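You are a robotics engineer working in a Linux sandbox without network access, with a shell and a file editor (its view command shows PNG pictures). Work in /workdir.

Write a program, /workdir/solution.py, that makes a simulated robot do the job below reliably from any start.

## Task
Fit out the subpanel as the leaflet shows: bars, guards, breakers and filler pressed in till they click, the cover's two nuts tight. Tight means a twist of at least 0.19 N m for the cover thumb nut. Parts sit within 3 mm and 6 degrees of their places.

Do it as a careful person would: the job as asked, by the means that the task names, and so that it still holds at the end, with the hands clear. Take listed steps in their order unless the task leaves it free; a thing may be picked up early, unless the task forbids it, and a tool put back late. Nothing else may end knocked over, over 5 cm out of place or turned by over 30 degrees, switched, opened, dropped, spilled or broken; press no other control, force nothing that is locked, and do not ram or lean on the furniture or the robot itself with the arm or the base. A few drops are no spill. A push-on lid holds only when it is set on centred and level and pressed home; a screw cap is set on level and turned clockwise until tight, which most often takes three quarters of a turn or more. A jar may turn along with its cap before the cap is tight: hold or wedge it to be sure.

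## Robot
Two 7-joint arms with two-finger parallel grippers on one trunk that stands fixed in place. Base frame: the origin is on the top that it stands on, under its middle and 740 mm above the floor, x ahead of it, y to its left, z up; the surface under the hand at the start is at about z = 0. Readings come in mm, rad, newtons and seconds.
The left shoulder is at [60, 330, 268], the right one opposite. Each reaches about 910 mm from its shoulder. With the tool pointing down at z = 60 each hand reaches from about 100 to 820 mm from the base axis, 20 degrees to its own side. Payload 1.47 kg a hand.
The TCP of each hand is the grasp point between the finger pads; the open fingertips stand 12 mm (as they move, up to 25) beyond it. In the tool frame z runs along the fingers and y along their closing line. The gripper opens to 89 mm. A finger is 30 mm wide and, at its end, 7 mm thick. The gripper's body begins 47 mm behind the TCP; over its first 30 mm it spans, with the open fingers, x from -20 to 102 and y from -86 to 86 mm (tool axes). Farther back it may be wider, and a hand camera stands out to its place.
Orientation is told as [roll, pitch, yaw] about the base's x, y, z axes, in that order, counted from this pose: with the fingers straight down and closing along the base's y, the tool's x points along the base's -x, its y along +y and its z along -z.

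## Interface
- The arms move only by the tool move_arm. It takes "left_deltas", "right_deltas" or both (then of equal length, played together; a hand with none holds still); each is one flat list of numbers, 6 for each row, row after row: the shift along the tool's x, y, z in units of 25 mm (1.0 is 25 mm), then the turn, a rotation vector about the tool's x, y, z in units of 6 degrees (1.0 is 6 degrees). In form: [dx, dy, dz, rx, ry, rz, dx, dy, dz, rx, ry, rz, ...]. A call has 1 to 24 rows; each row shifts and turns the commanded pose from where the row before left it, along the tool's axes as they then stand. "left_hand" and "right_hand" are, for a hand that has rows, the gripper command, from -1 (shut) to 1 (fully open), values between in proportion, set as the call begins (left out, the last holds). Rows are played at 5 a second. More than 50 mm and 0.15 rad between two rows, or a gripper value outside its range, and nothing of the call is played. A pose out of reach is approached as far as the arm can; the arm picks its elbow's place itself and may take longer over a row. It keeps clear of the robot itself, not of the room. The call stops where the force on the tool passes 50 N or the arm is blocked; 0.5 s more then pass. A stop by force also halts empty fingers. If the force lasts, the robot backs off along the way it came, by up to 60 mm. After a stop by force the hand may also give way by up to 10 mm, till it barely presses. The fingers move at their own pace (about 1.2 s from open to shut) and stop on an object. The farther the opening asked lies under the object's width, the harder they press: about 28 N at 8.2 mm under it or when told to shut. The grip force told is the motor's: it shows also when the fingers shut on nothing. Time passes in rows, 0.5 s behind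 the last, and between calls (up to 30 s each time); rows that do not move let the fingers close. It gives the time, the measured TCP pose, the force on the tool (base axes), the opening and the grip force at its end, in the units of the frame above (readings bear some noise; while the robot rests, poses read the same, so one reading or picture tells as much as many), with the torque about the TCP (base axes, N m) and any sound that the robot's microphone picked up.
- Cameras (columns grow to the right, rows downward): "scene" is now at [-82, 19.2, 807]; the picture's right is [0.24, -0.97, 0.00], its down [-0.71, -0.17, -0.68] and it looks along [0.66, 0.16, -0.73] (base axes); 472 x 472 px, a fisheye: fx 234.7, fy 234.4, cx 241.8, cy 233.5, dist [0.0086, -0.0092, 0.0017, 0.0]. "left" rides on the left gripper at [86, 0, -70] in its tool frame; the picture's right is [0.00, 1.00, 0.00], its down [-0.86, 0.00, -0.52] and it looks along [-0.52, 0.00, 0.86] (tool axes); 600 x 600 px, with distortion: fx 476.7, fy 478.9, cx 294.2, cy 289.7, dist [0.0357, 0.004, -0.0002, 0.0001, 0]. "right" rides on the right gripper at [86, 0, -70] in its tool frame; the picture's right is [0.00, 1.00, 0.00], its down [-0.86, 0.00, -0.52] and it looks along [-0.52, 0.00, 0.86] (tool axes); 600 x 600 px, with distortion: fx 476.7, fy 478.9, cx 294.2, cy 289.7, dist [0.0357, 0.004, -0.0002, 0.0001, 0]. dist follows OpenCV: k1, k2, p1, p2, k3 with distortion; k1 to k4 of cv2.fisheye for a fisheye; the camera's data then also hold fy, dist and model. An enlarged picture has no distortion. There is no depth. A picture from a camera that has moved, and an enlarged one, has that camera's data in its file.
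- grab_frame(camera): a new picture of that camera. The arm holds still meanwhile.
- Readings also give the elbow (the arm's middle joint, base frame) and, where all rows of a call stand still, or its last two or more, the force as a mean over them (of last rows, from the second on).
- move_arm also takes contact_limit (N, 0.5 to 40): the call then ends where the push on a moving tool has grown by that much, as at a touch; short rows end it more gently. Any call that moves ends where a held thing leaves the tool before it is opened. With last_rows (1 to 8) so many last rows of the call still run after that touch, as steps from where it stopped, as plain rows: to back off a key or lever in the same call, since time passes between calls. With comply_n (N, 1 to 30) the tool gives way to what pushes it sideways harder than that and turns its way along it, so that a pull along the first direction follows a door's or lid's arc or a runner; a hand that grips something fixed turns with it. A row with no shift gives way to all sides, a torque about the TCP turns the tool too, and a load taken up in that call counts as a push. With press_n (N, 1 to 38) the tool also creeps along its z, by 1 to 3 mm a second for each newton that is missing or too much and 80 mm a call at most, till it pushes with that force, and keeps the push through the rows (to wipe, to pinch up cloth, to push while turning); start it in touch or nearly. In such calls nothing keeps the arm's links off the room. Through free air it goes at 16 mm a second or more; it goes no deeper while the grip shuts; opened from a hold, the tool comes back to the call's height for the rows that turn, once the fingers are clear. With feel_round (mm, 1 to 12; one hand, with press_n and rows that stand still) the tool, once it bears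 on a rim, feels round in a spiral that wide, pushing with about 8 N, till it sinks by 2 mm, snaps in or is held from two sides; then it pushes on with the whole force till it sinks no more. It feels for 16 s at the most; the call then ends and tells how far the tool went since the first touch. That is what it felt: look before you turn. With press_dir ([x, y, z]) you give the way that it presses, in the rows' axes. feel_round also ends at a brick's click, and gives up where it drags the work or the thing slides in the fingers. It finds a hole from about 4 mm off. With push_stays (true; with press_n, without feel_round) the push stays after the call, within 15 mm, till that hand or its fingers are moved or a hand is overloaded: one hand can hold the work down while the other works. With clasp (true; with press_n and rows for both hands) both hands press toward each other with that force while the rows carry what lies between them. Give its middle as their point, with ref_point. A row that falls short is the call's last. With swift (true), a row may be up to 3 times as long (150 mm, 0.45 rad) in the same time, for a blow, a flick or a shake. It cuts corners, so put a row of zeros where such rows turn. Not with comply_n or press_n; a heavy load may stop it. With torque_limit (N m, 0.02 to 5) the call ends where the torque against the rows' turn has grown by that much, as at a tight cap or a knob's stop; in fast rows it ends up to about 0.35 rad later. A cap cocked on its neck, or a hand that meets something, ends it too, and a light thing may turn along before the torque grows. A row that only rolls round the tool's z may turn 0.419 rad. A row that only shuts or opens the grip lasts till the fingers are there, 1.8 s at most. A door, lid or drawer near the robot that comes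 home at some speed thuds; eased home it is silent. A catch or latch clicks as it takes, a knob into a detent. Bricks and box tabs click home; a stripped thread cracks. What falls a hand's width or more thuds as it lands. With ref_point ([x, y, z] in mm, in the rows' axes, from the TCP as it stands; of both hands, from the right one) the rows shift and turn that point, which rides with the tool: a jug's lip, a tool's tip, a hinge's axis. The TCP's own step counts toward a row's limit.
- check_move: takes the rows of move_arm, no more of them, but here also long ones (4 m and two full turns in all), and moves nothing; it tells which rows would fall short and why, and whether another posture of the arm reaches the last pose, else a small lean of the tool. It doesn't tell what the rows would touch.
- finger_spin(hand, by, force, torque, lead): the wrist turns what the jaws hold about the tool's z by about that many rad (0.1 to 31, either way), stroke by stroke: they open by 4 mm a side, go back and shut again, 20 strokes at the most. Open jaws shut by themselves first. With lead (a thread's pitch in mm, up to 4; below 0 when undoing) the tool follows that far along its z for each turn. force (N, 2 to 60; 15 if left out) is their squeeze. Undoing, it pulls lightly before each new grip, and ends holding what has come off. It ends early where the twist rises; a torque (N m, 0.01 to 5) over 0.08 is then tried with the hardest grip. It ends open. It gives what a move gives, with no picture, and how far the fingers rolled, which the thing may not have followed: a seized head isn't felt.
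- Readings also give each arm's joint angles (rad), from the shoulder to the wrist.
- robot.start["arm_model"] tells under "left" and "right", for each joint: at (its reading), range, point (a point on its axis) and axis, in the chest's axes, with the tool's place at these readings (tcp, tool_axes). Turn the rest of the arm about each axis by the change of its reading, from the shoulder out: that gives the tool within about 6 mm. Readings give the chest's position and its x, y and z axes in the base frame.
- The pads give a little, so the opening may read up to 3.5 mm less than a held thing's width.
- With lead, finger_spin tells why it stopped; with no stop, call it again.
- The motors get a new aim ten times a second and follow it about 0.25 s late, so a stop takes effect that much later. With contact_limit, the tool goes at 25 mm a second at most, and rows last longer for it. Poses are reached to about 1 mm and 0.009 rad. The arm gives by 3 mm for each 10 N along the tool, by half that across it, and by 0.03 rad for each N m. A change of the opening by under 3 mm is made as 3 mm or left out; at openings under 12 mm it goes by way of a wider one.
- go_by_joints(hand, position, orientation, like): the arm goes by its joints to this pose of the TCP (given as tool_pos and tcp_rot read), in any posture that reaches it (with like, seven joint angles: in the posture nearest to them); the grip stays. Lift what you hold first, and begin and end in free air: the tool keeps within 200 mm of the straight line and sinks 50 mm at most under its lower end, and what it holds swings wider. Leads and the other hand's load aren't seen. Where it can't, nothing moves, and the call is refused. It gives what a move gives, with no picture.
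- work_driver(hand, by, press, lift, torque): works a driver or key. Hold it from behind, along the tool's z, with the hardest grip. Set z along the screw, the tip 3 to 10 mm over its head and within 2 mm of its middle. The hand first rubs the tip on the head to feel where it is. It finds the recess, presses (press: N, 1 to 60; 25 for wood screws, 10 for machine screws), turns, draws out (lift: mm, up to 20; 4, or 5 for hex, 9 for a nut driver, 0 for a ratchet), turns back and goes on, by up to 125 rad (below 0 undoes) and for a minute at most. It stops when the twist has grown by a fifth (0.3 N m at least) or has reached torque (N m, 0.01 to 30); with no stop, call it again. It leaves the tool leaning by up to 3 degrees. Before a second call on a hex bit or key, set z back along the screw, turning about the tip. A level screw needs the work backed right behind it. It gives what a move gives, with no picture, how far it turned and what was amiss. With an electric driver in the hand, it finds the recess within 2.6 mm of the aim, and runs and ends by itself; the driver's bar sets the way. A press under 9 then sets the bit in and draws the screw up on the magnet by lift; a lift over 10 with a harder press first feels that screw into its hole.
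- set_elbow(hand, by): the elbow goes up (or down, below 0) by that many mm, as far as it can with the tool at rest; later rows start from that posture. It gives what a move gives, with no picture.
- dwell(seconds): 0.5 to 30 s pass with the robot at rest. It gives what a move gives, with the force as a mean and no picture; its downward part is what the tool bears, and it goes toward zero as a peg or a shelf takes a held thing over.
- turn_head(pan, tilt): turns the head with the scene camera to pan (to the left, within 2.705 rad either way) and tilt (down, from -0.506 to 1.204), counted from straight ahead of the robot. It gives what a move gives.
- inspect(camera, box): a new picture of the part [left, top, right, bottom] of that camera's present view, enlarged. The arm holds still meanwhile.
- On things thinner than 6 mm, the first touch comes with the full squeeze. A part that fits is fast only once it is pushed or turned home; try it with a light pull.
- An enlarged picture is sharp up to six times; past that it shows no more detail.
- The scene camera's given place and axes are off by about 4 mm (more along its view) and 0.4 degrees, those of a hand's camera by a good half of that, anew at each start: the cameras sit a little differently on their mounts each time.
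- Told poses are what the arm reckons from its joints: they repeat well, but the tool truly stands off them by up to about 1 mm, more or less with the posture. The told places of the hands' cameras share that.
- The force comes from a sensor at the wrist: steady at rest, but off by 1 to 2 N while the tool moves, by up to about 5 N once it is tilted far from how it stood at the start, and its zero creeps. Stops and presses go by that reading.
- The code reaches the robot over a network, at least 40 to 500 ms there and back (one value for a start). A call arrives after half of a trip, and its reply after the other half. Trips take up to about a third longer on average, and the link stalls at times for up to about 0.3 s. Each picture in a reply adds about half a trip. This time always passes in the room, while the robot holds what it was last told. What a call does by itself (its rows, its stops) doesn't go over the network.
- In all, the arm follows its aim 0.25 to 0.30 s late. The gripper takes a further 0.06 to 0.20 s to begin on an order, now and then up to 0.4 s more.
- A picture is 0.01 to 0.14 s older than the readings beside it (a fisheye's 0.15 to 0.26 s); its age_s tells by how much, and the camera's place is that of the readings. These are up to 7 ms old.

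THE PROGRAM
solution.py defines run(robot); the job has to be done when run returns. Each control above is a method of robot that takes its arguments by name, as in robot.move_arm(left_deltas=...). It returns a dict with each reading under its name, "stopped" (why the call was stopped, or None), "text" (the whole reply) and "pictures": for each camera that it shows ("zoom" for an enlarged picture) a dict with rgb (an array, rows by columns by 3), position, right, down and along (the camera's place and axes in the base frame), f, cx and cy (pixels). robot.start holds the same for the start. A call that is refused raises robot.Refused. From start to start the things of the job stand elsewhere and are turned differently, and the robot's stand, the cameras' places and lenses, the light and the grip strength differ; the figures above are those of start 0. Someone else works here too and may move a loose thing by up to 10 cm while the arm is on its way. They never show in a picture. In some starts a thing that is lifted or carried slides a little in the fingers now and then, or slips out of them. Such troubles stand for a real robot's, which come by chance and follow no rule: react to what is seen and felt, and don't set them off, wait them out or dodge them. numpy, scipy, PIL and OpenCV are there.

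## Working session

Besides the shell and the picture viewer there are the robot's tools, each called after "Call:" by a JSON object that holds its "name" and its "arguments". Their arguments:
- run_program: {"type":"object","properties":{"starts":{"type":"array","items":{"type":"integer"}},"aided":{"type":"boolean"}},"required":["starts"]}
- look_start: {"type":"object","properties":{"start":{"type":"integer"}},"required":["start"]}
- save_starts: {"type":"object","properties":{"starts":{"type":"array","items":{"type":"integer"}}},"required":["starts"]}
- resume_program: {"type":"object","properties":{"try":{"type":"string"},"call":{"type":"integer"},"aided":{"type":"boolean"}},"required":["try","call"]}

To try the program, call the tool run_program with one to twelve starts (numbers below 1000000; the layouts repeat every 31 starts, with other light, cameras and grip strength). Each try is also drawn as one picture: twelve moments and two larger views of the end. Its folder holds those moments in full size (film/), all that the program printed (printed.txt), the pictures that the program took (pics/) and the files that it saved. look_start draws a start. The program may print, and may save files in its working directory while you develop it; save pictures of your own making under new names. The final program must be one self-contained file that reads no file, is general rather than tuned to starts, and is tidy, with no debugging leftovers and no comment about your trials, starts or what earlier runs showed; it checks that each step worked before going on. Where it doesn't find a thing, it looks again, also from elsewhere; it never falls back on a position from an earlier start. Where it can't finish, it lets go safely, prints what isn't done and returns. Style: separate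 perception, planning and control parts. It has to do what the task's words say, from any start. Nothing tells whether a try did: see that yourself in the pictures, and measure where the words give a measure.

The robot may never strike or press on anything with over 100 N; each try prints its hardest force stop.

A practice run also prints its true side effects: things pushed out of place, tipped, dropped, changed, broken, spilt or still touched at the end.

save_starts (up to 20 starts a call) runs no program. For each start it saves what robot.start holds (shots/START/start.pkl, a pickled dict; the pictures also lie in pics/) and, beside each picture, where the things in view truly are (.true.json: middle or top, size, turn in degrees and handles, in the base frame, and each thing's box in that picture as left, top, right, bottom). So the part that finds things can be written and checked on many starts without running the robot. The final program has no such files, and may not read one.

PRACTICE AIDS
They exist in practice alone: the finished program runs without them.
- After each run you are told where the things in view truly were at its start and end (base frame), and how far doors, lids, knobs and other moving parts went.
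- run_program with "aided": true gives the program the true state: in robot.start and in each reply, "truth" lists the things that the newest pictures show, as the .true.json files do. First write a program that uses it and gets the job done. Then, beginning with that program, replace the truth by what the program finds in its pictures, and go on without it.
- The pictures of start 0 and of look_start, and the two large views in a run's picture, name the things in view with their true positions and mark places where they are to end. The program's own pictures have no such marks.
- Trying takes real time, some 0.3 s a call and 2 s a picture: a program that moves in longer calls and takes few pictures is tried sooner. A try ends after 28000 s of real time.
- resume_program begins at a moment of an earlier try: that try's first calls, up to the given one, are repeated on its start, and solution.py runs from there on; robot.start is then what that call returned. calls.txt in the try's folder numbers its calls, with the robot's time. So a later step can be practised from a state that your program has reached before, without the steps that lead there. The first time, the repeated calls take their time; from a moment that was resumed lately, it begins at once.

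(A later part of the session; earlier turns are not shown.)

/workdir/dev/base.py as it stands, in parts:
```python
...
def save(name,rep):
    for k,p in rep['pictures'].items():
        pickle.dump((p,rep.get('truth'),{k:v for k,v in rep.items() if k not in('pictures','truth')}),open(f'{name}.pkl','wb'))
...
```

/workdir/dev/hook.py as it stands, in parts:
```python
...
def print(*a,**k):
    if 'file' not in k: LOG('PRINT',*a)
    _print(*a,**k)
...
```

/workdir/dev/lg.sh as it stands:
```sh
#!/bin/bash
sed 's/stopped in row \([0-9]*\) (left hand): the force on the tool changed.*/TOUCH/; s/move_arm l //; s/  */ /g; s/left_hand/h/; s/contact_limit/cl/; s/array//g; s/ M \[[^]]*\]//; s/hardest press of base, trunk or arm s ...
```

```bash
cd /workdir; dev/lg.sh 035_start52 | sed -n '/STEP far nut/,$p' | grep -v "pregrasp\|TOUCH\|box fit" | cut -c1-330 | head -70
```

```text
[611 1136s 3655] STEP far nut
[613 1136s 3662] MOVE nut right from [ 168.46 -259.25 7. ] r0 final lean 0>0 w 24/38 to [ 386.7 -254.26 70. ]
[615 1141s 3669] move_arm r {'right_hand': -0.15} p [ 286.3 -139.7 140.5] F [-0.4 0.4 -0.2] w 37.6 
[618 1145s 3680] REFUSED go_by_joints it found no way there; nothing moved {'position': ([ 168.46, -259.25, 108.91]), 'like': ([-0.26, -0.6 , 0.54, 2.89, -2.73, -0.83, 2.01])} [([-0.02, -0.59, 0.42, 2.87, -1.82, -0.32, 2.04])]
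[620 1147s 3684] REFUSED go_by_joints it found no way there; nothing moved {'position': ([ 168.46, -259.25, 108.91]), 'like': ([-0.26, -0.6 , 0.54, 2.89, -2.73, -0.83, 2.01])} [([-0.18, -0.61, 0.5 , 2.89, -2.24, -0.59, 1.97])]
[622 1148s 3688] REFUSED go_by_joints it found no way there; nothing moved {'position': ([ 168.46, -259.25, 108.91]), 'like': ([-0.26, -0.6 , 0.54, 2.89, -2.73, -0.83, 2.01])} [([-0.26, -0.62, 0.54, 2.9 , -2.46, -0.72, 1.95])]
[623 1148s 3688] REFUSED go_by_joints it found no way there; nothing moved {'position': ([ 185.54, -230.16, 106.97]), 'like': ([-0.26, -0.61, 0.54, 2.89, -2.6 , -0.78, 1.98])} [([-0.26, -0.62, 0.54, 2.9 , -2.46, -0.72, 1.95])]
[625 1150s 3692] REFUSED go_by_joints it found no way there; nothing moved {'position': ([ 185.54, -230.16, 106.97]), 'like': ([-0.26, -0.61, 0.54, 2.89, -2.6 , -0.78, 1.98])} [([-0.28, -0.62, 0.54, 2.9 , -2.52, -0.76, 1.94])]
[625 1150s 3692] PRINT far nut: the robot refused a move: it found no way there; nothing moved
[625 1150s 3692] STEP far nut
[626 1150s 3696] check right hand would fall short: row 4, 5 (row 4: the arm would meet the robot's body; short by 10.0 mm and 0.227 rad; no clear posture reaches the last pose from here; it does with the tool turned by [-0
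[629 1150s 3699] MOVE nut right from [ 168.46 -259.25 7. ] r0 final lean 0>0 w 24/38 to [ 386.7 -254.26 70. ]
[631 1154s 3704] REFUSED go_by_joints it found no way there; nothing moved {'position': ([ 168.46, -259.25, 108.91]), 'like': ([-0.26, -0.6 , 0.54, 2.89, -2.73, -0.83, 2.53])} [([-0.28, -0.65, 0.54, 2.88, -2.53, -0.8 , 1.95])]
[632 1154s 3704] REFUSED go_by_joints it found no way there; nothing moved {'position': ([ 180.71, -237.62, 111.88]), 'like': ([-0.27, -0.63, 0.54, 2.89, -2.63, -0.81, 2.24])} [([-0.28, -0.65, 0.54, 2.88, -2.53, -0.8 , 1.95])]
[633 1154s 3705] REFUSED go_by_joints it found no way there; nothing moved {'position': ([ 187.5 , -227.12, 114.17]), 'like': ([-0.27, -0.64, 0.54, 2.88, -2.58, -0.81, 2.1 ])} [([-0.28, -0.65, 0.54, 2.88, -2.53, -0.8 , 1.95])]
[634 1154s 3706] REFUSED go_by_joints it found no way there; nothing moved {'position': ([ 191.04, -221.97, 115.52]), 'like': ([-0.28, -0.65, 0.54, 2.88, -2.55, -0.8 , 2.03])} [([-0.28, -0.65, 0.54, 2.88, -2.53, -0.8 , 1.95])]
[635 1154s 3707] REFUSED go_by_joints it found no way there; nothing moved {'position': ([ 192.85, -219.41, 116.25]), 'like': ([-0.28, -0.65, 0.54, 2.88, -2.54, -0.8 , 1.99])} [([-0.28, -0.65, 0.54, 2.88, -2.53, -0.8 , 1.95])]
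[635 1154s 3707] PRINT far nut: the robot refused a move: it found no way there; nothing moved
[635 1154s 3707] STEP far nut
[641 1165s 3735] MOVE nut left from [253.4 101.39 7. ] r0 final lean 0>0 w 24/38 to [ 386.7 -254.26 70. ]
[642 1168s 3742] {'h': -0.15} p [ 60.2 830.4 379.5] F [-1.1 0.3 -0.4] w 38.4 
[646 1177s 3762] {'cl': 8} p [253.2 101.4 48.9] F [-1. 0.2 -0.5] w 38.4 
[649 1180s 3772] {'cl': 8} p [252.9 99.4 29.8] F [-1.2 0.6 -0.5] w 38.4 
[650 1182s 3777] {'h': -0.73} p [252.9 99.4 30. ] F [-1.2 0.3 0. ] w 23.9 
[655 1190s 3807] {'cl': 8} p [ 386.1 -254.2 115.8] F [-1. 0. -0.9] w 23.9 
[656 1190s 3810] in hand nut [-0.42 -0.16 -0.38 0.18 2.24 -0. ] sup 0.79 seen 18 [0.12 0.16 0.29]
[660 1197s 3833] {'h': -0.28} p [ 387. -254. 105.7] F [-0.9 0.1 -0.8] w 31.5 
[664 1265s 4047] finger_spin l {'by': 31, 'force': 15, 'torque': 0.26, 'lead': 1.0} p [ 385.7 -255.5 101.3] F [-0.8 0.2 -0.7] w 35.7 {'fingers rolled': 19.897, 'strokes': 7} 
[665 1326s 4246] finger_spin l {'by': 31, 'force': 15, 'torque': 0.26, 'lead': 1.0} p [ 386.1 -256.2 98.5] F [-1.1 0.3 -0.5] w 35.9 {'fingers rolled': 15.708, 'strokes': 6} 
[666 1350s 4333] finger_spin l {'by': 31, 'force': 15, 'torque': 0.26, 'lead': 1.0} p [ 385.4 -256.3 98.7] F [-1.1 0.4 -0.5] w 35.7 {'fingers rolled': 1.92, 'strokes': 3} the twist at the wrist rose to the torque asked for
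[668 1352s 4339] off seat nut 0.2 sup 0.70
[668 1352s 4339] STEP near nut
[674 1363s 4370] MOVE nut right from [ 168.46 -259.25 7. ] r0 final lean 0>0 w 24/38 to [259.31 -23.02 70. ]
[676 1369s 4385] MISS [-1.71 -1.54 0.44] F [-0.5 0.4 0.1] 
[678 1372s 4392] REFUSED go_by_joints it found no way there; nothing moved {'position': ([ 168.46, -259.25, 108.91]), 'like': ([-0.26, -0.6 , 0.54, 2.89, -2.73, -0.83, 2.01])} [([-0.59, -0.44, 0.39, 2.55, -1.98, -0.25, 1.44])]
[680 1374s 4396] REFUSED go_by_joints it found no way there; nothing moved {'position': ([ 168.46, -259.25, 108.91]), 'like': ([-0.26, -0.6 , 0.54, 2.89, -2.73, -0.83, 2.01])} [([-0.44, -0.53, 0.47, 2.72, -2.35, -0.54, 1.71])]
[682 1375s 4400] REFUSED go_by_joints it found no way there; nothing moved {'position': ([ 168.46, -259.25, 108.91]), 'like': ([-0.26, -0.6 , 0.54, 2.89, -2.73, -0.83, 2.01])} [([-0.39, -0.58, 0.53, 2.81, -2.51, -0.7 , 1.82])]
[684 1377s 4405] REFUSED go_by_joints it found no way there; nothing moved {'position': ([ 168.46, -259.25, 108.91]), 'like': ([-0.26, -0.6 , 0.54, 2.89, -2.73, -0.83, 2.01])} [([-0.37, -0.6 , 0.56, 2.85, -2.6 , -0.78, 1.88])]
[685 1377s 4406] REFUSED go_by_joints it found no way there; nothing moved {'position': ([ 187.89, -248.23, 111.22]), 'like': ([-0.32, -0.6 , 0.55, 2.87, -2.67, -0.8 , 1.94])} [([-0.37, -0.6 , 0.56, 2.85, -2.6 , -0.78, 1.88])]
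[685 1377s 4406] PRINT near nut: the robot refused a move: it found no way there; nothing moved
[685 1377s 4406] STEP near nut
[687 1377s 4411] MOVE nut right from [ 168.46 -259.25 7. ] r0 final lean 0>0 w 24/38 to [259.31 -23.02 70. ]
[689 1381s 4417] REFUSED go_by_joints it found no way there; nothing moved {'position': ([ 168.46, -259.25, 108.91]), 'like': ([-0.26, -0.6 , 0.54, 2.89, -2.73, -0.83, 2.53])} [([-0.37, -0.63, 0.55, 2.84, -2.61, -0.82, 1.88])]
[690 1381s 4417] REFUSED go_by_joints it found no way there; nothing moved {'position': ([ 187.72, -248.32, 116.21]), 'like': ([-0.32, -0.62, 0.55, 2.86, -2.67, -0.83, 2.21])} [([-0.37, -0.63, 0.55, 2.84, -2.61, -0.82, 1.88])]
[692 1383s 4421] REFUSED go_by_joints it found no way there; nothing moved {'position': ([ 187.72, -248.32, 116.21]), 'like': ([-0.32, -0.62, 0.55, 2.86, -2.67, -0.83, 2.21])} [([-0.38, -0.64, 0.56, 2.85, -2.62, -0.83, 2. ])]
[693 1383s 4422] REFUSED go_by_joints it found no way there; nothing moved {'position': ([ 192.78, -245.98, 118.25]), 'like': ([-0.35, -0.63, 0.55, 2.86, -2.64, -0.83, 2.1 ])} [([-0.38, -0.64, 0.56, 2.85, -2.62, -0.83, 2. ])]
[694 1383s 4423] REFUSED go_by_joints it found no way there; nothing moved {'position': ([ 195.4 , -244.88, 119.3 ]), 'like': ([-0.36, -0.63, 0.56, 2.86, -2.63, -0.83, 2.05])} [([-0.38, -0.64, 0.56, 2.85, -2.62, -0.83, 2. ])]
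[694 1383s 4423] PRINT near nut: the robot refused a move: it found no way there; nothing moved
[694 1383s 4423] STEP near nut
[695 1383s 4428] check right hand would fall short: row 4, 5 (row 4: the arm would meet the robot's body; short by 9.0 mm and 0.175 rad; no clear posture reaches the last pose from here; it does with the tool turned by [-0.
[697 1383s 4430] check right hand would fall short: row 3, 4 (row 3: the arm would meet the robot's body; short by 5.0 mm and 0.087 rad; no clear posture reaches the last pose from here; it does with the tool turned by [-0.
[700 1383s 4433] MOVE nut right from [ 168.46 -259.25 7. ] r0 final lean 0>0 w 24/38 to [259.31 -23.02 70. ]
[701 1383s 4436] REFUSED go_by_joints it found no way there; nothing moved {'position': ([ 168.46, -259.25, 108.91]), 'like': ([-0.26, -0.6 , 0.54, 2.89, -2.73, -0.83, 2.36])} [([-0.38, -0.64, 0.56, 2.85, -2.62, -0.83, 2. ])]
[702 1383s 4436] REFUSED go_by_joints it found no way there; nothing moved {'position': ([ 182.66, -250.89, 114.25]), 'like': ([-0.32, -0.62, 0.55, 2.87, -2.68, -0.83, 2.18])} [([-0.38, -0.64, 0.56, 2.85, -2.62, -0.83, 2. ])]
[703 1383s 4437] REFUSED go_by_joints it found no way there; nothing moved {'position': ([ 190.23, -247.2 , 117.22]), 'like': ([-0.35, -0.63, 0.55, 2.86, -2.65, -0.83, 2.09])} [([-0.38, -0.64, 0.56, 2.85, -2.62, -0.83, 2. ])]
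[704 1383s 4438] REFUSED go_by_joints it found no way there; nothing moved {'position': ([ 194.12, -245.47, 118.77]), 'like': ([-0.37, -0.63, 0.56, 2.86, -2.63, -0.83, 2.04])} [([-0.38, -0.64, 0.56, 2.85, -2.62, -0.83, 2. ])]
[705 1383s 4439] REFUSED go_by_joints it found no way there; nothing moved {'position': ([ 196.1 , -244.64, 119.57]), 'like': ([-0.37, -0.63, 0.56, 2.86, -2.63, -0.83, 2.02])} [([-0.38, -0.64, 0.56, 2.85, -2.62, -0.83, 2. ])]
[705 1383s 4439] PRINT near nut: the robot refused a move: it found no way there; nothing moved
[705 1383s 4439] STEP near nut
[707 1383s 4444] MOVE nut right from [ 168.46 -259.25 7. ] r0 final lean 0>0 w 24/38 to [259.31 -23.02 70. ]
[708 1383s 4447] REFUSED go_by_joints it found no way there; nothing moved {'position': ([ 168.46, -259.25, 108.91]), 'like': ([-0.26, -0.6 , 0.54, 2.89, -2.73, -0.83, 2.71])} [([-0.38, -0.64, 0.56, 2.85, -2.62, -0.83, 2. ])]
[709 1383s 4448] REFUSED go_by_joints it found no way there; nothing moved {'position': ([ 182.66, -250.89, 114.25]), 'like': ([-0.32, -0.62, 0.55, 2.87, -2.68, -0.83, 2.35])} [([-0.38, -0.64, 0.56, 2.85, -2.62, -0.83, 2. ])]
[710 1383s 4448] REFUSED go_by_joints it found no way there; nothing moved {'position': ([ 190.23, -247.19, 117.22]), 'like': ([-0.35, -0.63, 0.55, 2.86, -2.65, -0.83, 2.18])} [([-0.38, -0.64, 0.56, 2.85, -2.62, -0.83, 2. ])]
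[711 1383s 4449] REFUSED go_by_joints it found no way there; nothing moved {'position': ([ 194.12, -245.47, 118.77]), 'like': ([-0.37, -0.63, 0.56, 2.86, -2.63, -0.83, 2.09])} [([-0.38, -0.64, 0.56, 2.85, -2.62, -0.83, 2. ])]
[712 1383s 4450] REFUSED go_by_joints it found no way there; nothing moved {'position': ([ 196.1 , -244.64, 119.57]), 'like': ([-0.37, -0.63, 0.56, 2.86, -2.63, -0.83, 2.04])} [([-0.38, -0.64, 0.56, 2.85, -2.62, -0.83, 2. ])]
[712 1383s 4450] PRINT near nut: the robot refused a move: it found no way there; nothing moved
[713 1396s 4461] move_arm r {'right_hand': 1.0} p [ 198.4 -243.8 120.3] F [-0.9 0.2 -0.4] w 88.4 
[719 1412s 4505] {'h': 1.0} p [ 59.8 829.8 380.2] F [-1.2 0.3 -0.5] w 88.8 
[724 1425s 4544] MISS [0.81 3.09 0.38] F [-1.3 0.1 -0.4] 
[741 1468s 4667] STEP near nut
```

```bash
cd /workdir; dmesg 2>/dev/null | tail -5; free -m; tail -5 runs/035_start55/calls.txt | cut -c1-200; ls runs/035_start55/pics | tail; grep -h END runs/035_start*/log.txt | cut -c1-260; grep -h "RUMMAGE" runs/035_start*/log.txt | cut -c1-260
```

```text
               total        used        free      shared  buff/cache   available
Mem:            3984         379        3097          13         745        3605
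Swap:              0           0           0
690 1142.7 s inspect
691 1148.4 s go_by_joints
692 1148.4 s inspect
693 1151.2 s go_by_joints
694 1151.2 s inspect
750_zoom.json
750_zoom.png
752_zoom.json
752_zoom.png
754_zoom.json
754_zoom.png
756_zoom.json
756_zoom.png
758_zoom.json
758_zoom.png
[844 1689s 6023] END {'move_arm': (461, 6.0), 'go_by_joints': (141, 8.6), 'inspect': (113, 2.3), 'check_move': (119, 2.2), 'finger_spin': (6, 198.4)} cpu 238
[905 1661s 5258] END {'move_arm': (389, 6.0), 'go_by_joints': (181, 7.8), 'inspect': (104, 2.8), 'check_move': (162, 2.0), 'finger_spin': (3, 163.9)} cpu 245
[1345 2188s 8018] END {'move_arm': (798, 6.3), 'go_by_joints': (192, 8.6), 'inspect': (210, 2.8), 'check_move': (132, 2.1)} cpu 348
[709 1540s 5459] END {'move_arm': (389, 6.2), 'go_by_joints': (109, 9.4), 'inspect': (97, 2.8), 'check_move': (103, 2.5), 'finger_spin': (6, 183.5)} cpu 230
[915 1968s 6452] END {'move_arm': (478, 5.8), 'go_by_joints': (166, 8.6), 'inspect': (127, 2.5), 'check_move': (127, 2.6), 'finger_spin': (6, 189.0)} cpu 354
[1018 2178s 7525] END {'move_arm': (455, 6.4), 'go_by_joints': (214, 8.1), 'inspect': (144, 2.8), 'check_move': (190, 3.2), 'finger_spin': (7, 195.1)} cpu 411
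[708 1412s 5012] END {'move_arm': (402, 5.6), 'go_by_joints': (118, 8.6), 'inspect': (86, 2.1), 'check_move': (92, 1.8), 'finger_spin': (6, 183.8)} cpu 175
[816 1620s 5577] END {'move_arm': (413, 5.7), 'go_by_joints': (165, 7.8), 'inspect': (108, 2.2), 'check_move': (113, 2.4), 'finger_spin': (6, 178.4)} cpu 260
[936 1901s 6170] END {'move_arm': (468, 5.7), 'go_by_joints': (147, 8.2), 'inspect': (137, 3.0), 'check_move': (174, 2.1), 'finger_spin': (6, 177.1)} cpu 315
[724 1413s 5146] END {'move_arm': (397, 5.9), 'go_by_joints': (113, 8.7), 'inspect': (97, 2.3), 'check_move': (107, 1.5), 'finger_spin': (6, 191.2)} cpu 179
[753 1538s 5497] END {'move_arm': (411, 5.9), 'go_by_joints': (131, 8.8), 'inspect': (92, 2.3), 'check_move': (104, 2.1), 'finger_spin': (6, 191.1)} cpu 197
[390 691s 2537]  RUMMAGE blue breaker merit 1.36 [326.98 299.18  38.56] up [-0.97  0.17 -0.16] [('blue-handled breaker', [327.0, 299.0, 38.0], 99)]
[144 299s 1078]  RUMMAGE ground bar merit 1.31 [331.55 287.    27.05] up [0.   1.   0.02] [('ground bar', [330.0, 287.0, 27.0], 90)]
[479 884s 2941]  RUMMAGE blue breaker merit 0.32 [378.84 305.92  80.7 ] up [ 0.03  0.03 -1.  ] []
[845 1716s 5600]  RUMMAGE nut merit 0.96 [260.37 376.34  82.09] up [0.01 0.02 1.  ] [('cover thumb nut', [260.0, 376.0, 82.0], 0)]
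[633 1109s 3687]  RUMMAGE red breaker merit 0.65 [330.81 251.02  56.75] up [-0.16 -0.    0.99] [('red-handled breaker', [330.0, 251.0, 56.0], 9), ('blue-handled breaker', [330.0, 222.0, 55.0], 0)]
[881 1593s 5354]  RUMMAGE nut merit 0.44 [389.03 258.16  80.78] up [-0.84 -0.45  0.29] []
[399 662s 2369]  RUMMAGE blue breaker merit 0.81 [ 330.95 -151.74   57.32] up [ 0.   -0.05  1.  ] [('blue-handled breaker', [331.0, -152.0, 56.0], 3)]
```

View /workdir/runs/035_start55/film.png

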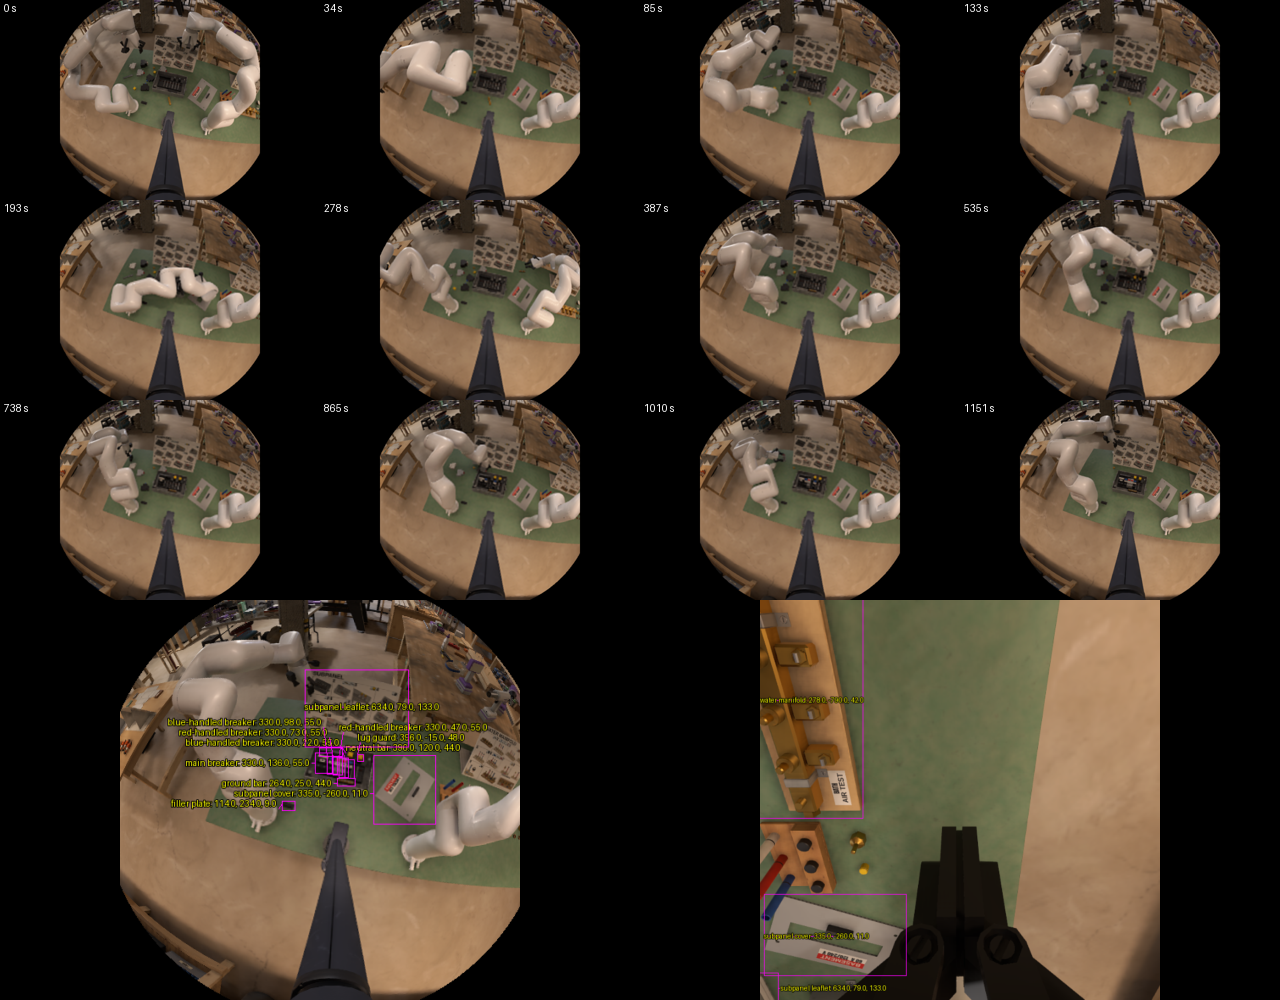

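```bash
cd /workdir; cat dev/mont.py | head -30; ls runs/035_start55/k06[89]* ; python3 - <<'EOF'
from PIL import Image
import glob
fs=sorted(glob.glob('/workdir/runs/035_start55/pics/7[45]*_zoom.png'))[-8:]
print(fs)
W=Image.new('RGB',(1600,800))
for k,f in enumerate(fs): W.paste(Image.open(f).resize((400,400)),(400*(k%4),400*(k//4)))
W.save('/tmp/m.png')
EOF
```

```text
import sys,pickle,numpy as np
from PIL import Image, ImageDraw
def load(n):
    if n.endswith('.png'): return np.array(Image.open(n).convert('RGB'))
    d=pickle.load(open(n,'rb')); 
    return (d[0] if isinstance(d,tuple) else d)['rgb']
def mont(names,out='/tmp/m.png',cols=3,gamma=0.7,size=600,grid=False):
    rows=(len(names)+cols-1)//cols
    W=Image.new('RGB',(size*min(cols,len(names)),size*rows))
    for i,n in enumerate(names):
        a=load(n) if isinstance(n,str) else n
        a=(255*(a/255.)**gamma).astype('uint8')
        im=Image.fromarray(a)
        if im.size!=(size,size): im=im.resize((size,size),Image.LANCZOS)
        if isinstance(n,str): ImageDraw.Draw(im).text((3,3),n.split('/')[-1],fill=(255,255,0))
        W.paste(im,(size*(i%cols),size*(i//cols)))
    W.save(out)
if __name__=='__main__':
    import argparse
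    ap=argparse.ArgumentParser(); ap.add_argument('f',nargs='+'); ap.add_argument('-o',default='/tmp/m.png'); ap.add_argument('-c',type=int,default=3); ap.add_argument('-g',type=float,default=0.7); ap.add_argument('-s',type=int,default=600)
    a=ap.parse_args(); mont(a.f,a.o,a.c,a.g,a.s)
runs/035_start55/k0680_pre.pkl
runs/035_start55/k0691_id.pkl
runs/035_start55/k0692_id.pkl
['/workdir/runs/035_start55/pics/746_zoom.png', '/workdir/runs/035_start55/pics/747_zoom.png', '/workdir/runs/035_start55/pics/748_zoom.png', '/workdir/runs/035_start55/pics/750_zoom.png', '/workdir/runs/035_start55/pics/752_zoom.png', '/workdir/runs/035_start55/pics/754_zoom.png', '/workdir/runs/035_start55/pics/756_zoom.png', '/workdir/runs/035_start55/pics/758_zoom.png']
```

View /tmp/m.png

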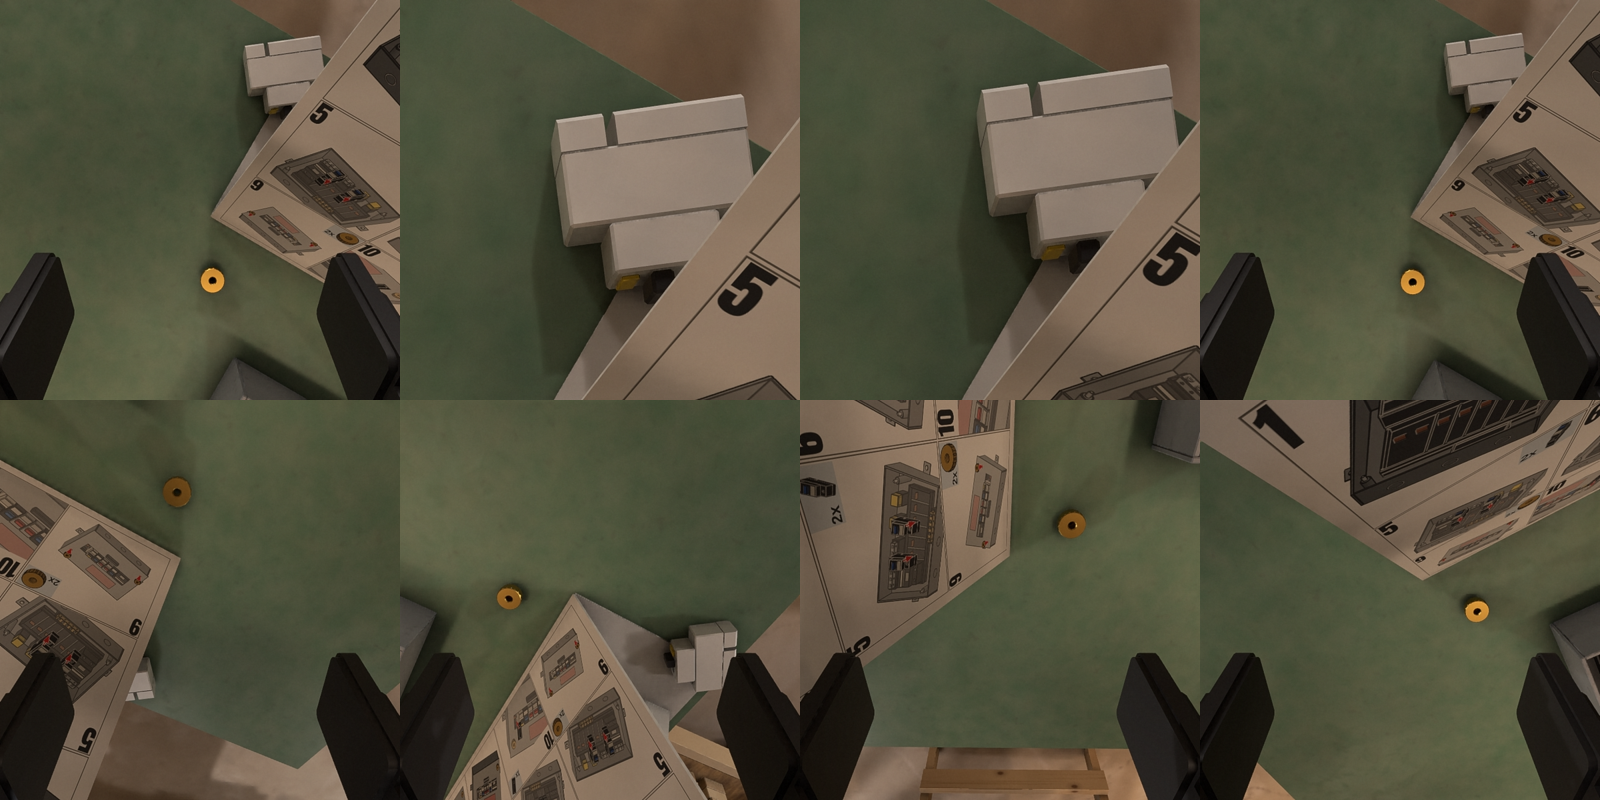

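```bash
cd /workdir; dev/lg.sh 035_start53 | sed -n '/STEP left guard/,$p' | cut -c1-260 | head -90
```

```text
[244 497s 1719] STEP left guard
[246 497s 1723] MOVE guard left from [392.21 199.22 9.5 ] r0 final lean 0>0 w 22/36 to [ 396.4 -170.01 39. ]
[248 501s 1732] {'h': -0.19} p [395.8 -80.4 111.3] F [ 0.4 0.5 -0.3] w 36.0 
[251 508s 1748] {'cl': 8} p [392.2 199. 54.2] F [ 0.7 0.6 -0.3] w 36.0 
[252 508s 1751] pregrasp guard 6 merit 0.80 moved [-0.75 -1.49 0.88] 2.2
[252 508s 1751] pregrasp guard 20 merit 0.80 moved [-0.77 -1.5 0.85] 2.2
[254 511s 1759] {'cl': 8} p [391.3 197.7 31.9] F [ 0.4 0.6 -0.7] w 36.0 
[255 513s 1764] {'h': -0.78} p [391.3 197.8 32. ] F [ 0.5 0.9 -0.2] w 22.0 
[257 517s 1780] go_by_joints l {} p [435.5 35.6 139.5] F [-5.4 -4.5 -2.1] w 10.1 stopped : the held thing left the tool
[257 517s 1780] MISS [ 39.1 205.61 20.04] F [-5.4 -4.5 -2.1] clock: 516.7 | left_tool_pos: [435.5, 35.6, 139.5] | left_tcp_rot: [0.0, -0.016, -2.951] | left_ft_force: [-5.4, -4.5, -2.1] | left_torque: [0.3, -0.53, -0.03] | left_width: 10.1 | left_grip_force: 0
[258 518s 1783] {'h': -0.78} p [440. 44. 140.] F [ 0.5 0.6 -0.4] w 10.1 
[258 518s 1783] PRINT left guard: the part slipped out of the fingers
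[259 522s 1795] {'h': 1.0} p [440. 44.1 140. ] F [ 0.5 0.7 -0.5] w 88.4 
[262 524s 1807] identify 0.42 guard rest 0 [492.28 165.36]
[263 524s 1811] identify 0.69 blue breaker rest 1 [409.84 88.36]
[263 524s 1812] reviewed [435.5 35.6 139.5] [('blue breaker', 1, ([409.81, 87.91, 12. ])), ('guard', 0, ([492.84, 165.33, 9.5 ]))] [('neutral bar', [396.0, -80.0, 44.0], 0), ('lug guard', [492.0, 163.0, 11.0], 90), ('blue-handled breaker', [410.0, 88.0, 12.0],
[263 524s 1812] STEP left guard
[265 524s 1820] MOVE guard left from [492.84 165.33 9.5 ] r0 rest 0 lean -0>-0 w 22/36 to [296. 92. 0.]
[266 531s 1825] {'h': -0.19} p [398.1 35.6 235.8] F [ 0.7 0.5 -0.8] w 36.4 
[269 538s 1848] {'cl': 8} p [488.7 159.4 54.2] F [ 0.7 0.9 -0.7] w 36.4 
[270 538s 1850] pregrasp guard 6 merit 0.49 moved [0.96 0.18 0.27] 1.3
[270 538s 1850] pregrasp guard 20 merit 0.50 moved [0.99 0.2 0.26] 1.3
[272 542s 1861] {'cl': 8} p [489.6 159. 29. ] F [ 0.4 1.1 -0.5] w 36.4 
[273 544s 1867] {'h': -0.78} p [489.4 159.2 28.6] F [ 0.5 0.4 -0.3] w 22.3 
[277 552s 1904] {'cl': 8} p [294.4 84.8 40.5] F [0.9 1. 0.1] w 22.0 
[278 552s 1908] in hand guard [-0.43 -0.2 -0.47 -0.03 -1.83 -0.06] sup 0.48 seen 28 [0.11 0.16 0.29]
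[279 554s 1914] {'cl': 8} p [294.4 84.8 33.7] F [ 0.6 0.8 -0.3] w 22.0 
[280 556s 1921] {'cl': 3} p [294.3 84.4 31.3] F [0.7 0.5 0. ] w 22.0 TOUCH
[280 556s 1921] TOUCH True [ 0.43 -0.44 5.75] True
[281 557s 1925] {'h': -0.19} p [294.2 84.4 31.2] F [ 0.6 0.5 -0.5] w 36.4 
[282 559s 1928] STEP left guard
[284 559s 1931] MOVE guard left from [296. 92. 9.5] r0 final lean 0>0 w 22/36 to [ 396.4 -170.01 39. ]
[288 568s 1953] {'cl': 8} p [295.8 92.1 54.6] F [ 0.2 0.4 -0.4] w 36.4 
[289 568s 1955] pregrasp guard 6 merit 0.42 moved [ 3.01 -5.67 0.72] 6.8
[289 568s 1955] pregrasp guard 20 merit 0.41 moved [ 8.29 11.43 -0.04] 14.4
[289 568s 1955] PRINT left guard: the part has moved
[291 573s 1969] {'h': 1.0} p [296.5 91.7 94.2] F [ 0.8 0.5 -0.8] w 88.7 
[294 575s 1980] identify 0.34 guard rest 0 [296.59 89.56]
[294 575s 1980] reviewed [296. 92. 9.5] [('red breaker', 1, ([295.14, 228.61, 12. ])), ('ground fault breaker', 1, ([166.19, 11.64, 12. ])), ('nut', 0, ([173.5 , 121.77, 7. ])), ('blue breaker', 1, ([411.37, 88.75, 12. ])), ('guard', 0, ([296.12, 87.64, 9.5 ])
[294 575s 1980] STEP left guard
[296 575s 1986] MOVE guard left from [296.12 87.64 9.5 ] r0 final lean 0>0 w 22/36 to [ 396.4 -170.01 39. ]
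[297 580s 1992] {'h': -0.19} p [328.8 110.3 235.6] F [ 0.2 0.7 -0.7] w 36.0 
[300 586s 2006] {'cl': 8} p [295.9 87.4 54.1] F [ 0.2 0.6 -0.5] w 36.0 
[301 586s 2008] pregrasp guard 6 merit 0.41 moved [ 2.55 -1.04 0.86] 2.9
[301 586s 2008] pregrasp guard 20 merit 0.42 moved [ 2.73 -1.07 0.78] 3.1
[303 589s 2017] {'cl': 8} p [298.6 86. 31.8] F [ 0.2 0.7 -0.4] w 36.0 
[304 591s 2022] {'h': -0.78} p [298.7 86. 31.9] F [0. 0.7 0. ] w 18.7 
[308 598s 2055] {'cl': 8} p [ 396.3 -170. 91.2] F [ 0.5 0.5 -0.6] w 18.7 
[309 598s 2058] in hand guard [ 0.07 0. 0.06 -0.1 -6.56 0.13] sup 0.65 seen 23 [0.09 0.45 0.29]
[309 598s 2058] box fit [-0.3 -0.37 0.41 -0.34 -0.62 1.26] sup 0.68 seen 561
[313 604s 2080] {'cl': 10} p [ 397.7 -170.6 84.3] F [0.3 1.1 0.1] w 18.7 TOUCH
[313 604s 2080] TOUCH True [-0.17 -0.27 17.48] False
[315 606s 2090] {'cl': 8} p [ 398.8 -170.6 91.3] F [ 0.4 0.9 -0.6] w 18.7 
[316 606s 2092] in hand guard [ 0.11 -0. 0.12 0.05 0.78 -0.02] sup 0.64 seen 23 [0.1 0.45 0.3 ]
[316 606s 2092] box fit [-0.11 -0.39 0.54 -0.04 -0.82 0.91] sup 0.69 seen 588
[320 612s 2115] {'cl': 10} p [ 398.8 -170.9 83.9] F [0.3 0.5 0. ] w 18.7 TOUCH
[320 612s 2115] TOUCH True [ 0.83 -0.52 16.82] False
[322 615s 2126] {'cl': 8} p [ 398.4 -170.3 91.5] F [ 0.6 0.6 -0.7] w 18.7 
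[323 615s 2129] in hand guard [0.01 0. 0.01 0.04 0.1 0. ] sup 0.63 seen 23 [0.1 0.45 0.3 ]
[323 615s 2130] box fit [-0.09 -0.46 0.64 -0.09 -0.83 1.22] sup 0.69 seen 588
[327 621s 2153] {'cl': 10} p [ 399.6 -171.2 83.9] F [0.3 0.7 0. ] w 18.7 TOUCH
[327 621s 2153] TOUCH True [ 0.42 -0.74 16.71] False
[329 623s 2163] {'cl': 8} p [ 398.9 -170.5 92.1] F [ 0.4 0.7 -0.8] w 18.7 
[330 623s 2166] in hand guard [-0.52 -0. -0.53 -0.12 -4.87 0.14] sup 0.61 seen 23 [0.1 0.45 0.29]
[330 623s 2166] box fit [-0.04 -0.51 0.42 0.15 -0.7 1.01] sup 0.70 seen 587
[334 629s 2189] {'cl': 10} p [ 398.1 -169.9 84.6] F [0.2 1.1 0.3] w 18.7 TOUCH
[334 629s 2189] TOUCH True [ 0.61 0.59 18.23] False
[336 631s 2198] {'cl': 8} p [ 399.6 -169.8 91.1] F [ 0.4 0.5 -0.6] w 18.7 
[337 631s 2200] in hand guard [ 0.48 0. 0.47 0.04 4.42 -0.01] sup 0.61 seen 23 [0.1 0.45 0.3 ]
[337 631s 2201] box fit [ 0.05 -0.17 0.59 0.32 -0.27 0.92] sup 0.70 seen 622
[341 637s 2222] {'cl': 10} p [ 398.3 -169.2 83.9] F [0.5 0.5 0.4] w 18.7 TOUCH
[341 637s 2222] TOUCH True [ 0.13 -0.24 16.78] False
[343 640s 2232] {'cl': 8} p [ 398.5 -170.5 91.4] F [ 0.7 0.6 -0.5] w 18.7 
[344 640s 2235] in hand guard [ 0.01 -0. 0.02 0.11 0.09 -0.06] sup 0.61 seen 23 [0.1 0.45 0.3 ]
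[344 640s 2236] box fit [-0.03 -0.36 0.38 -0. -0.57 0.99] sup 0.69 seen 590
[348 646s 2259] {'cl': 10} p [ 398. -171.5 84.1] F [0.4 0.8 0.1] w 18.7 TOUCH
[348 646s 2259] TOUCH True [-0.07 0.07 17.16] False
[350 648s 2266] {'h': -0.78} p [ 398.1 -171.6 92. ] F [ 0.6 0.6 -0.3] w 18.7 
[354 656s 2301] {'cl': 8} p [300. 86.2 43.3] F [ 0.6 0.5 -0.6] w 18.7 
[355 656s 2304] in hand guard [-0.77 -0. -0.71 0.06 10.91 -0.04] sup 0.52 seen 23 [0.13 0.45 0.3 ]
[356 658s 2310] {'cl': 8} p [297.3 86.7 36.8] F [ 0.7 0.4 -0.6] w 18.7 
[357 660s 2318] {'cl': 3} p [297.3 86.6 32.8] F [0.7 0.3 0. ] w 18.7 TOUCH
[357 660s 2318] TOUCH True [ 0.42 -0.43 5.99] False
[358 662s 2322] {'h': -0.19} p [297.3 86.5 32.7] F [ 0.7 0.2 -0.2] w 36.4 
[359 663s 2326] PRINT left guard: the part doesn't go home
[361 668s 2340] {'h': 1.0} p [296.7 86.8 98. ] F [ 0.9 0.2 -0.3] w 88.7 
[363 671s 2350] reviewed [ 396.4 -170.01 39. ] [] [('neutral bar', [396.0, -80.0, 44.0], 0), ('ground bar', [264.0, -175.0, 44.0], 0)]
[363 671s 2350] STEP left guard
[365 671s 2354] MOVE guard left from [298.67 86.6 9.5 ] r0 final lean -0>0 w 22/36 to [ 396.4 -170.01 39. ]
[366 675s 2360] {'h': -0.19} p [ 396.4 -133. 236. ] F [ 0.7 -0.3 -0.4] w 36.4 
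```

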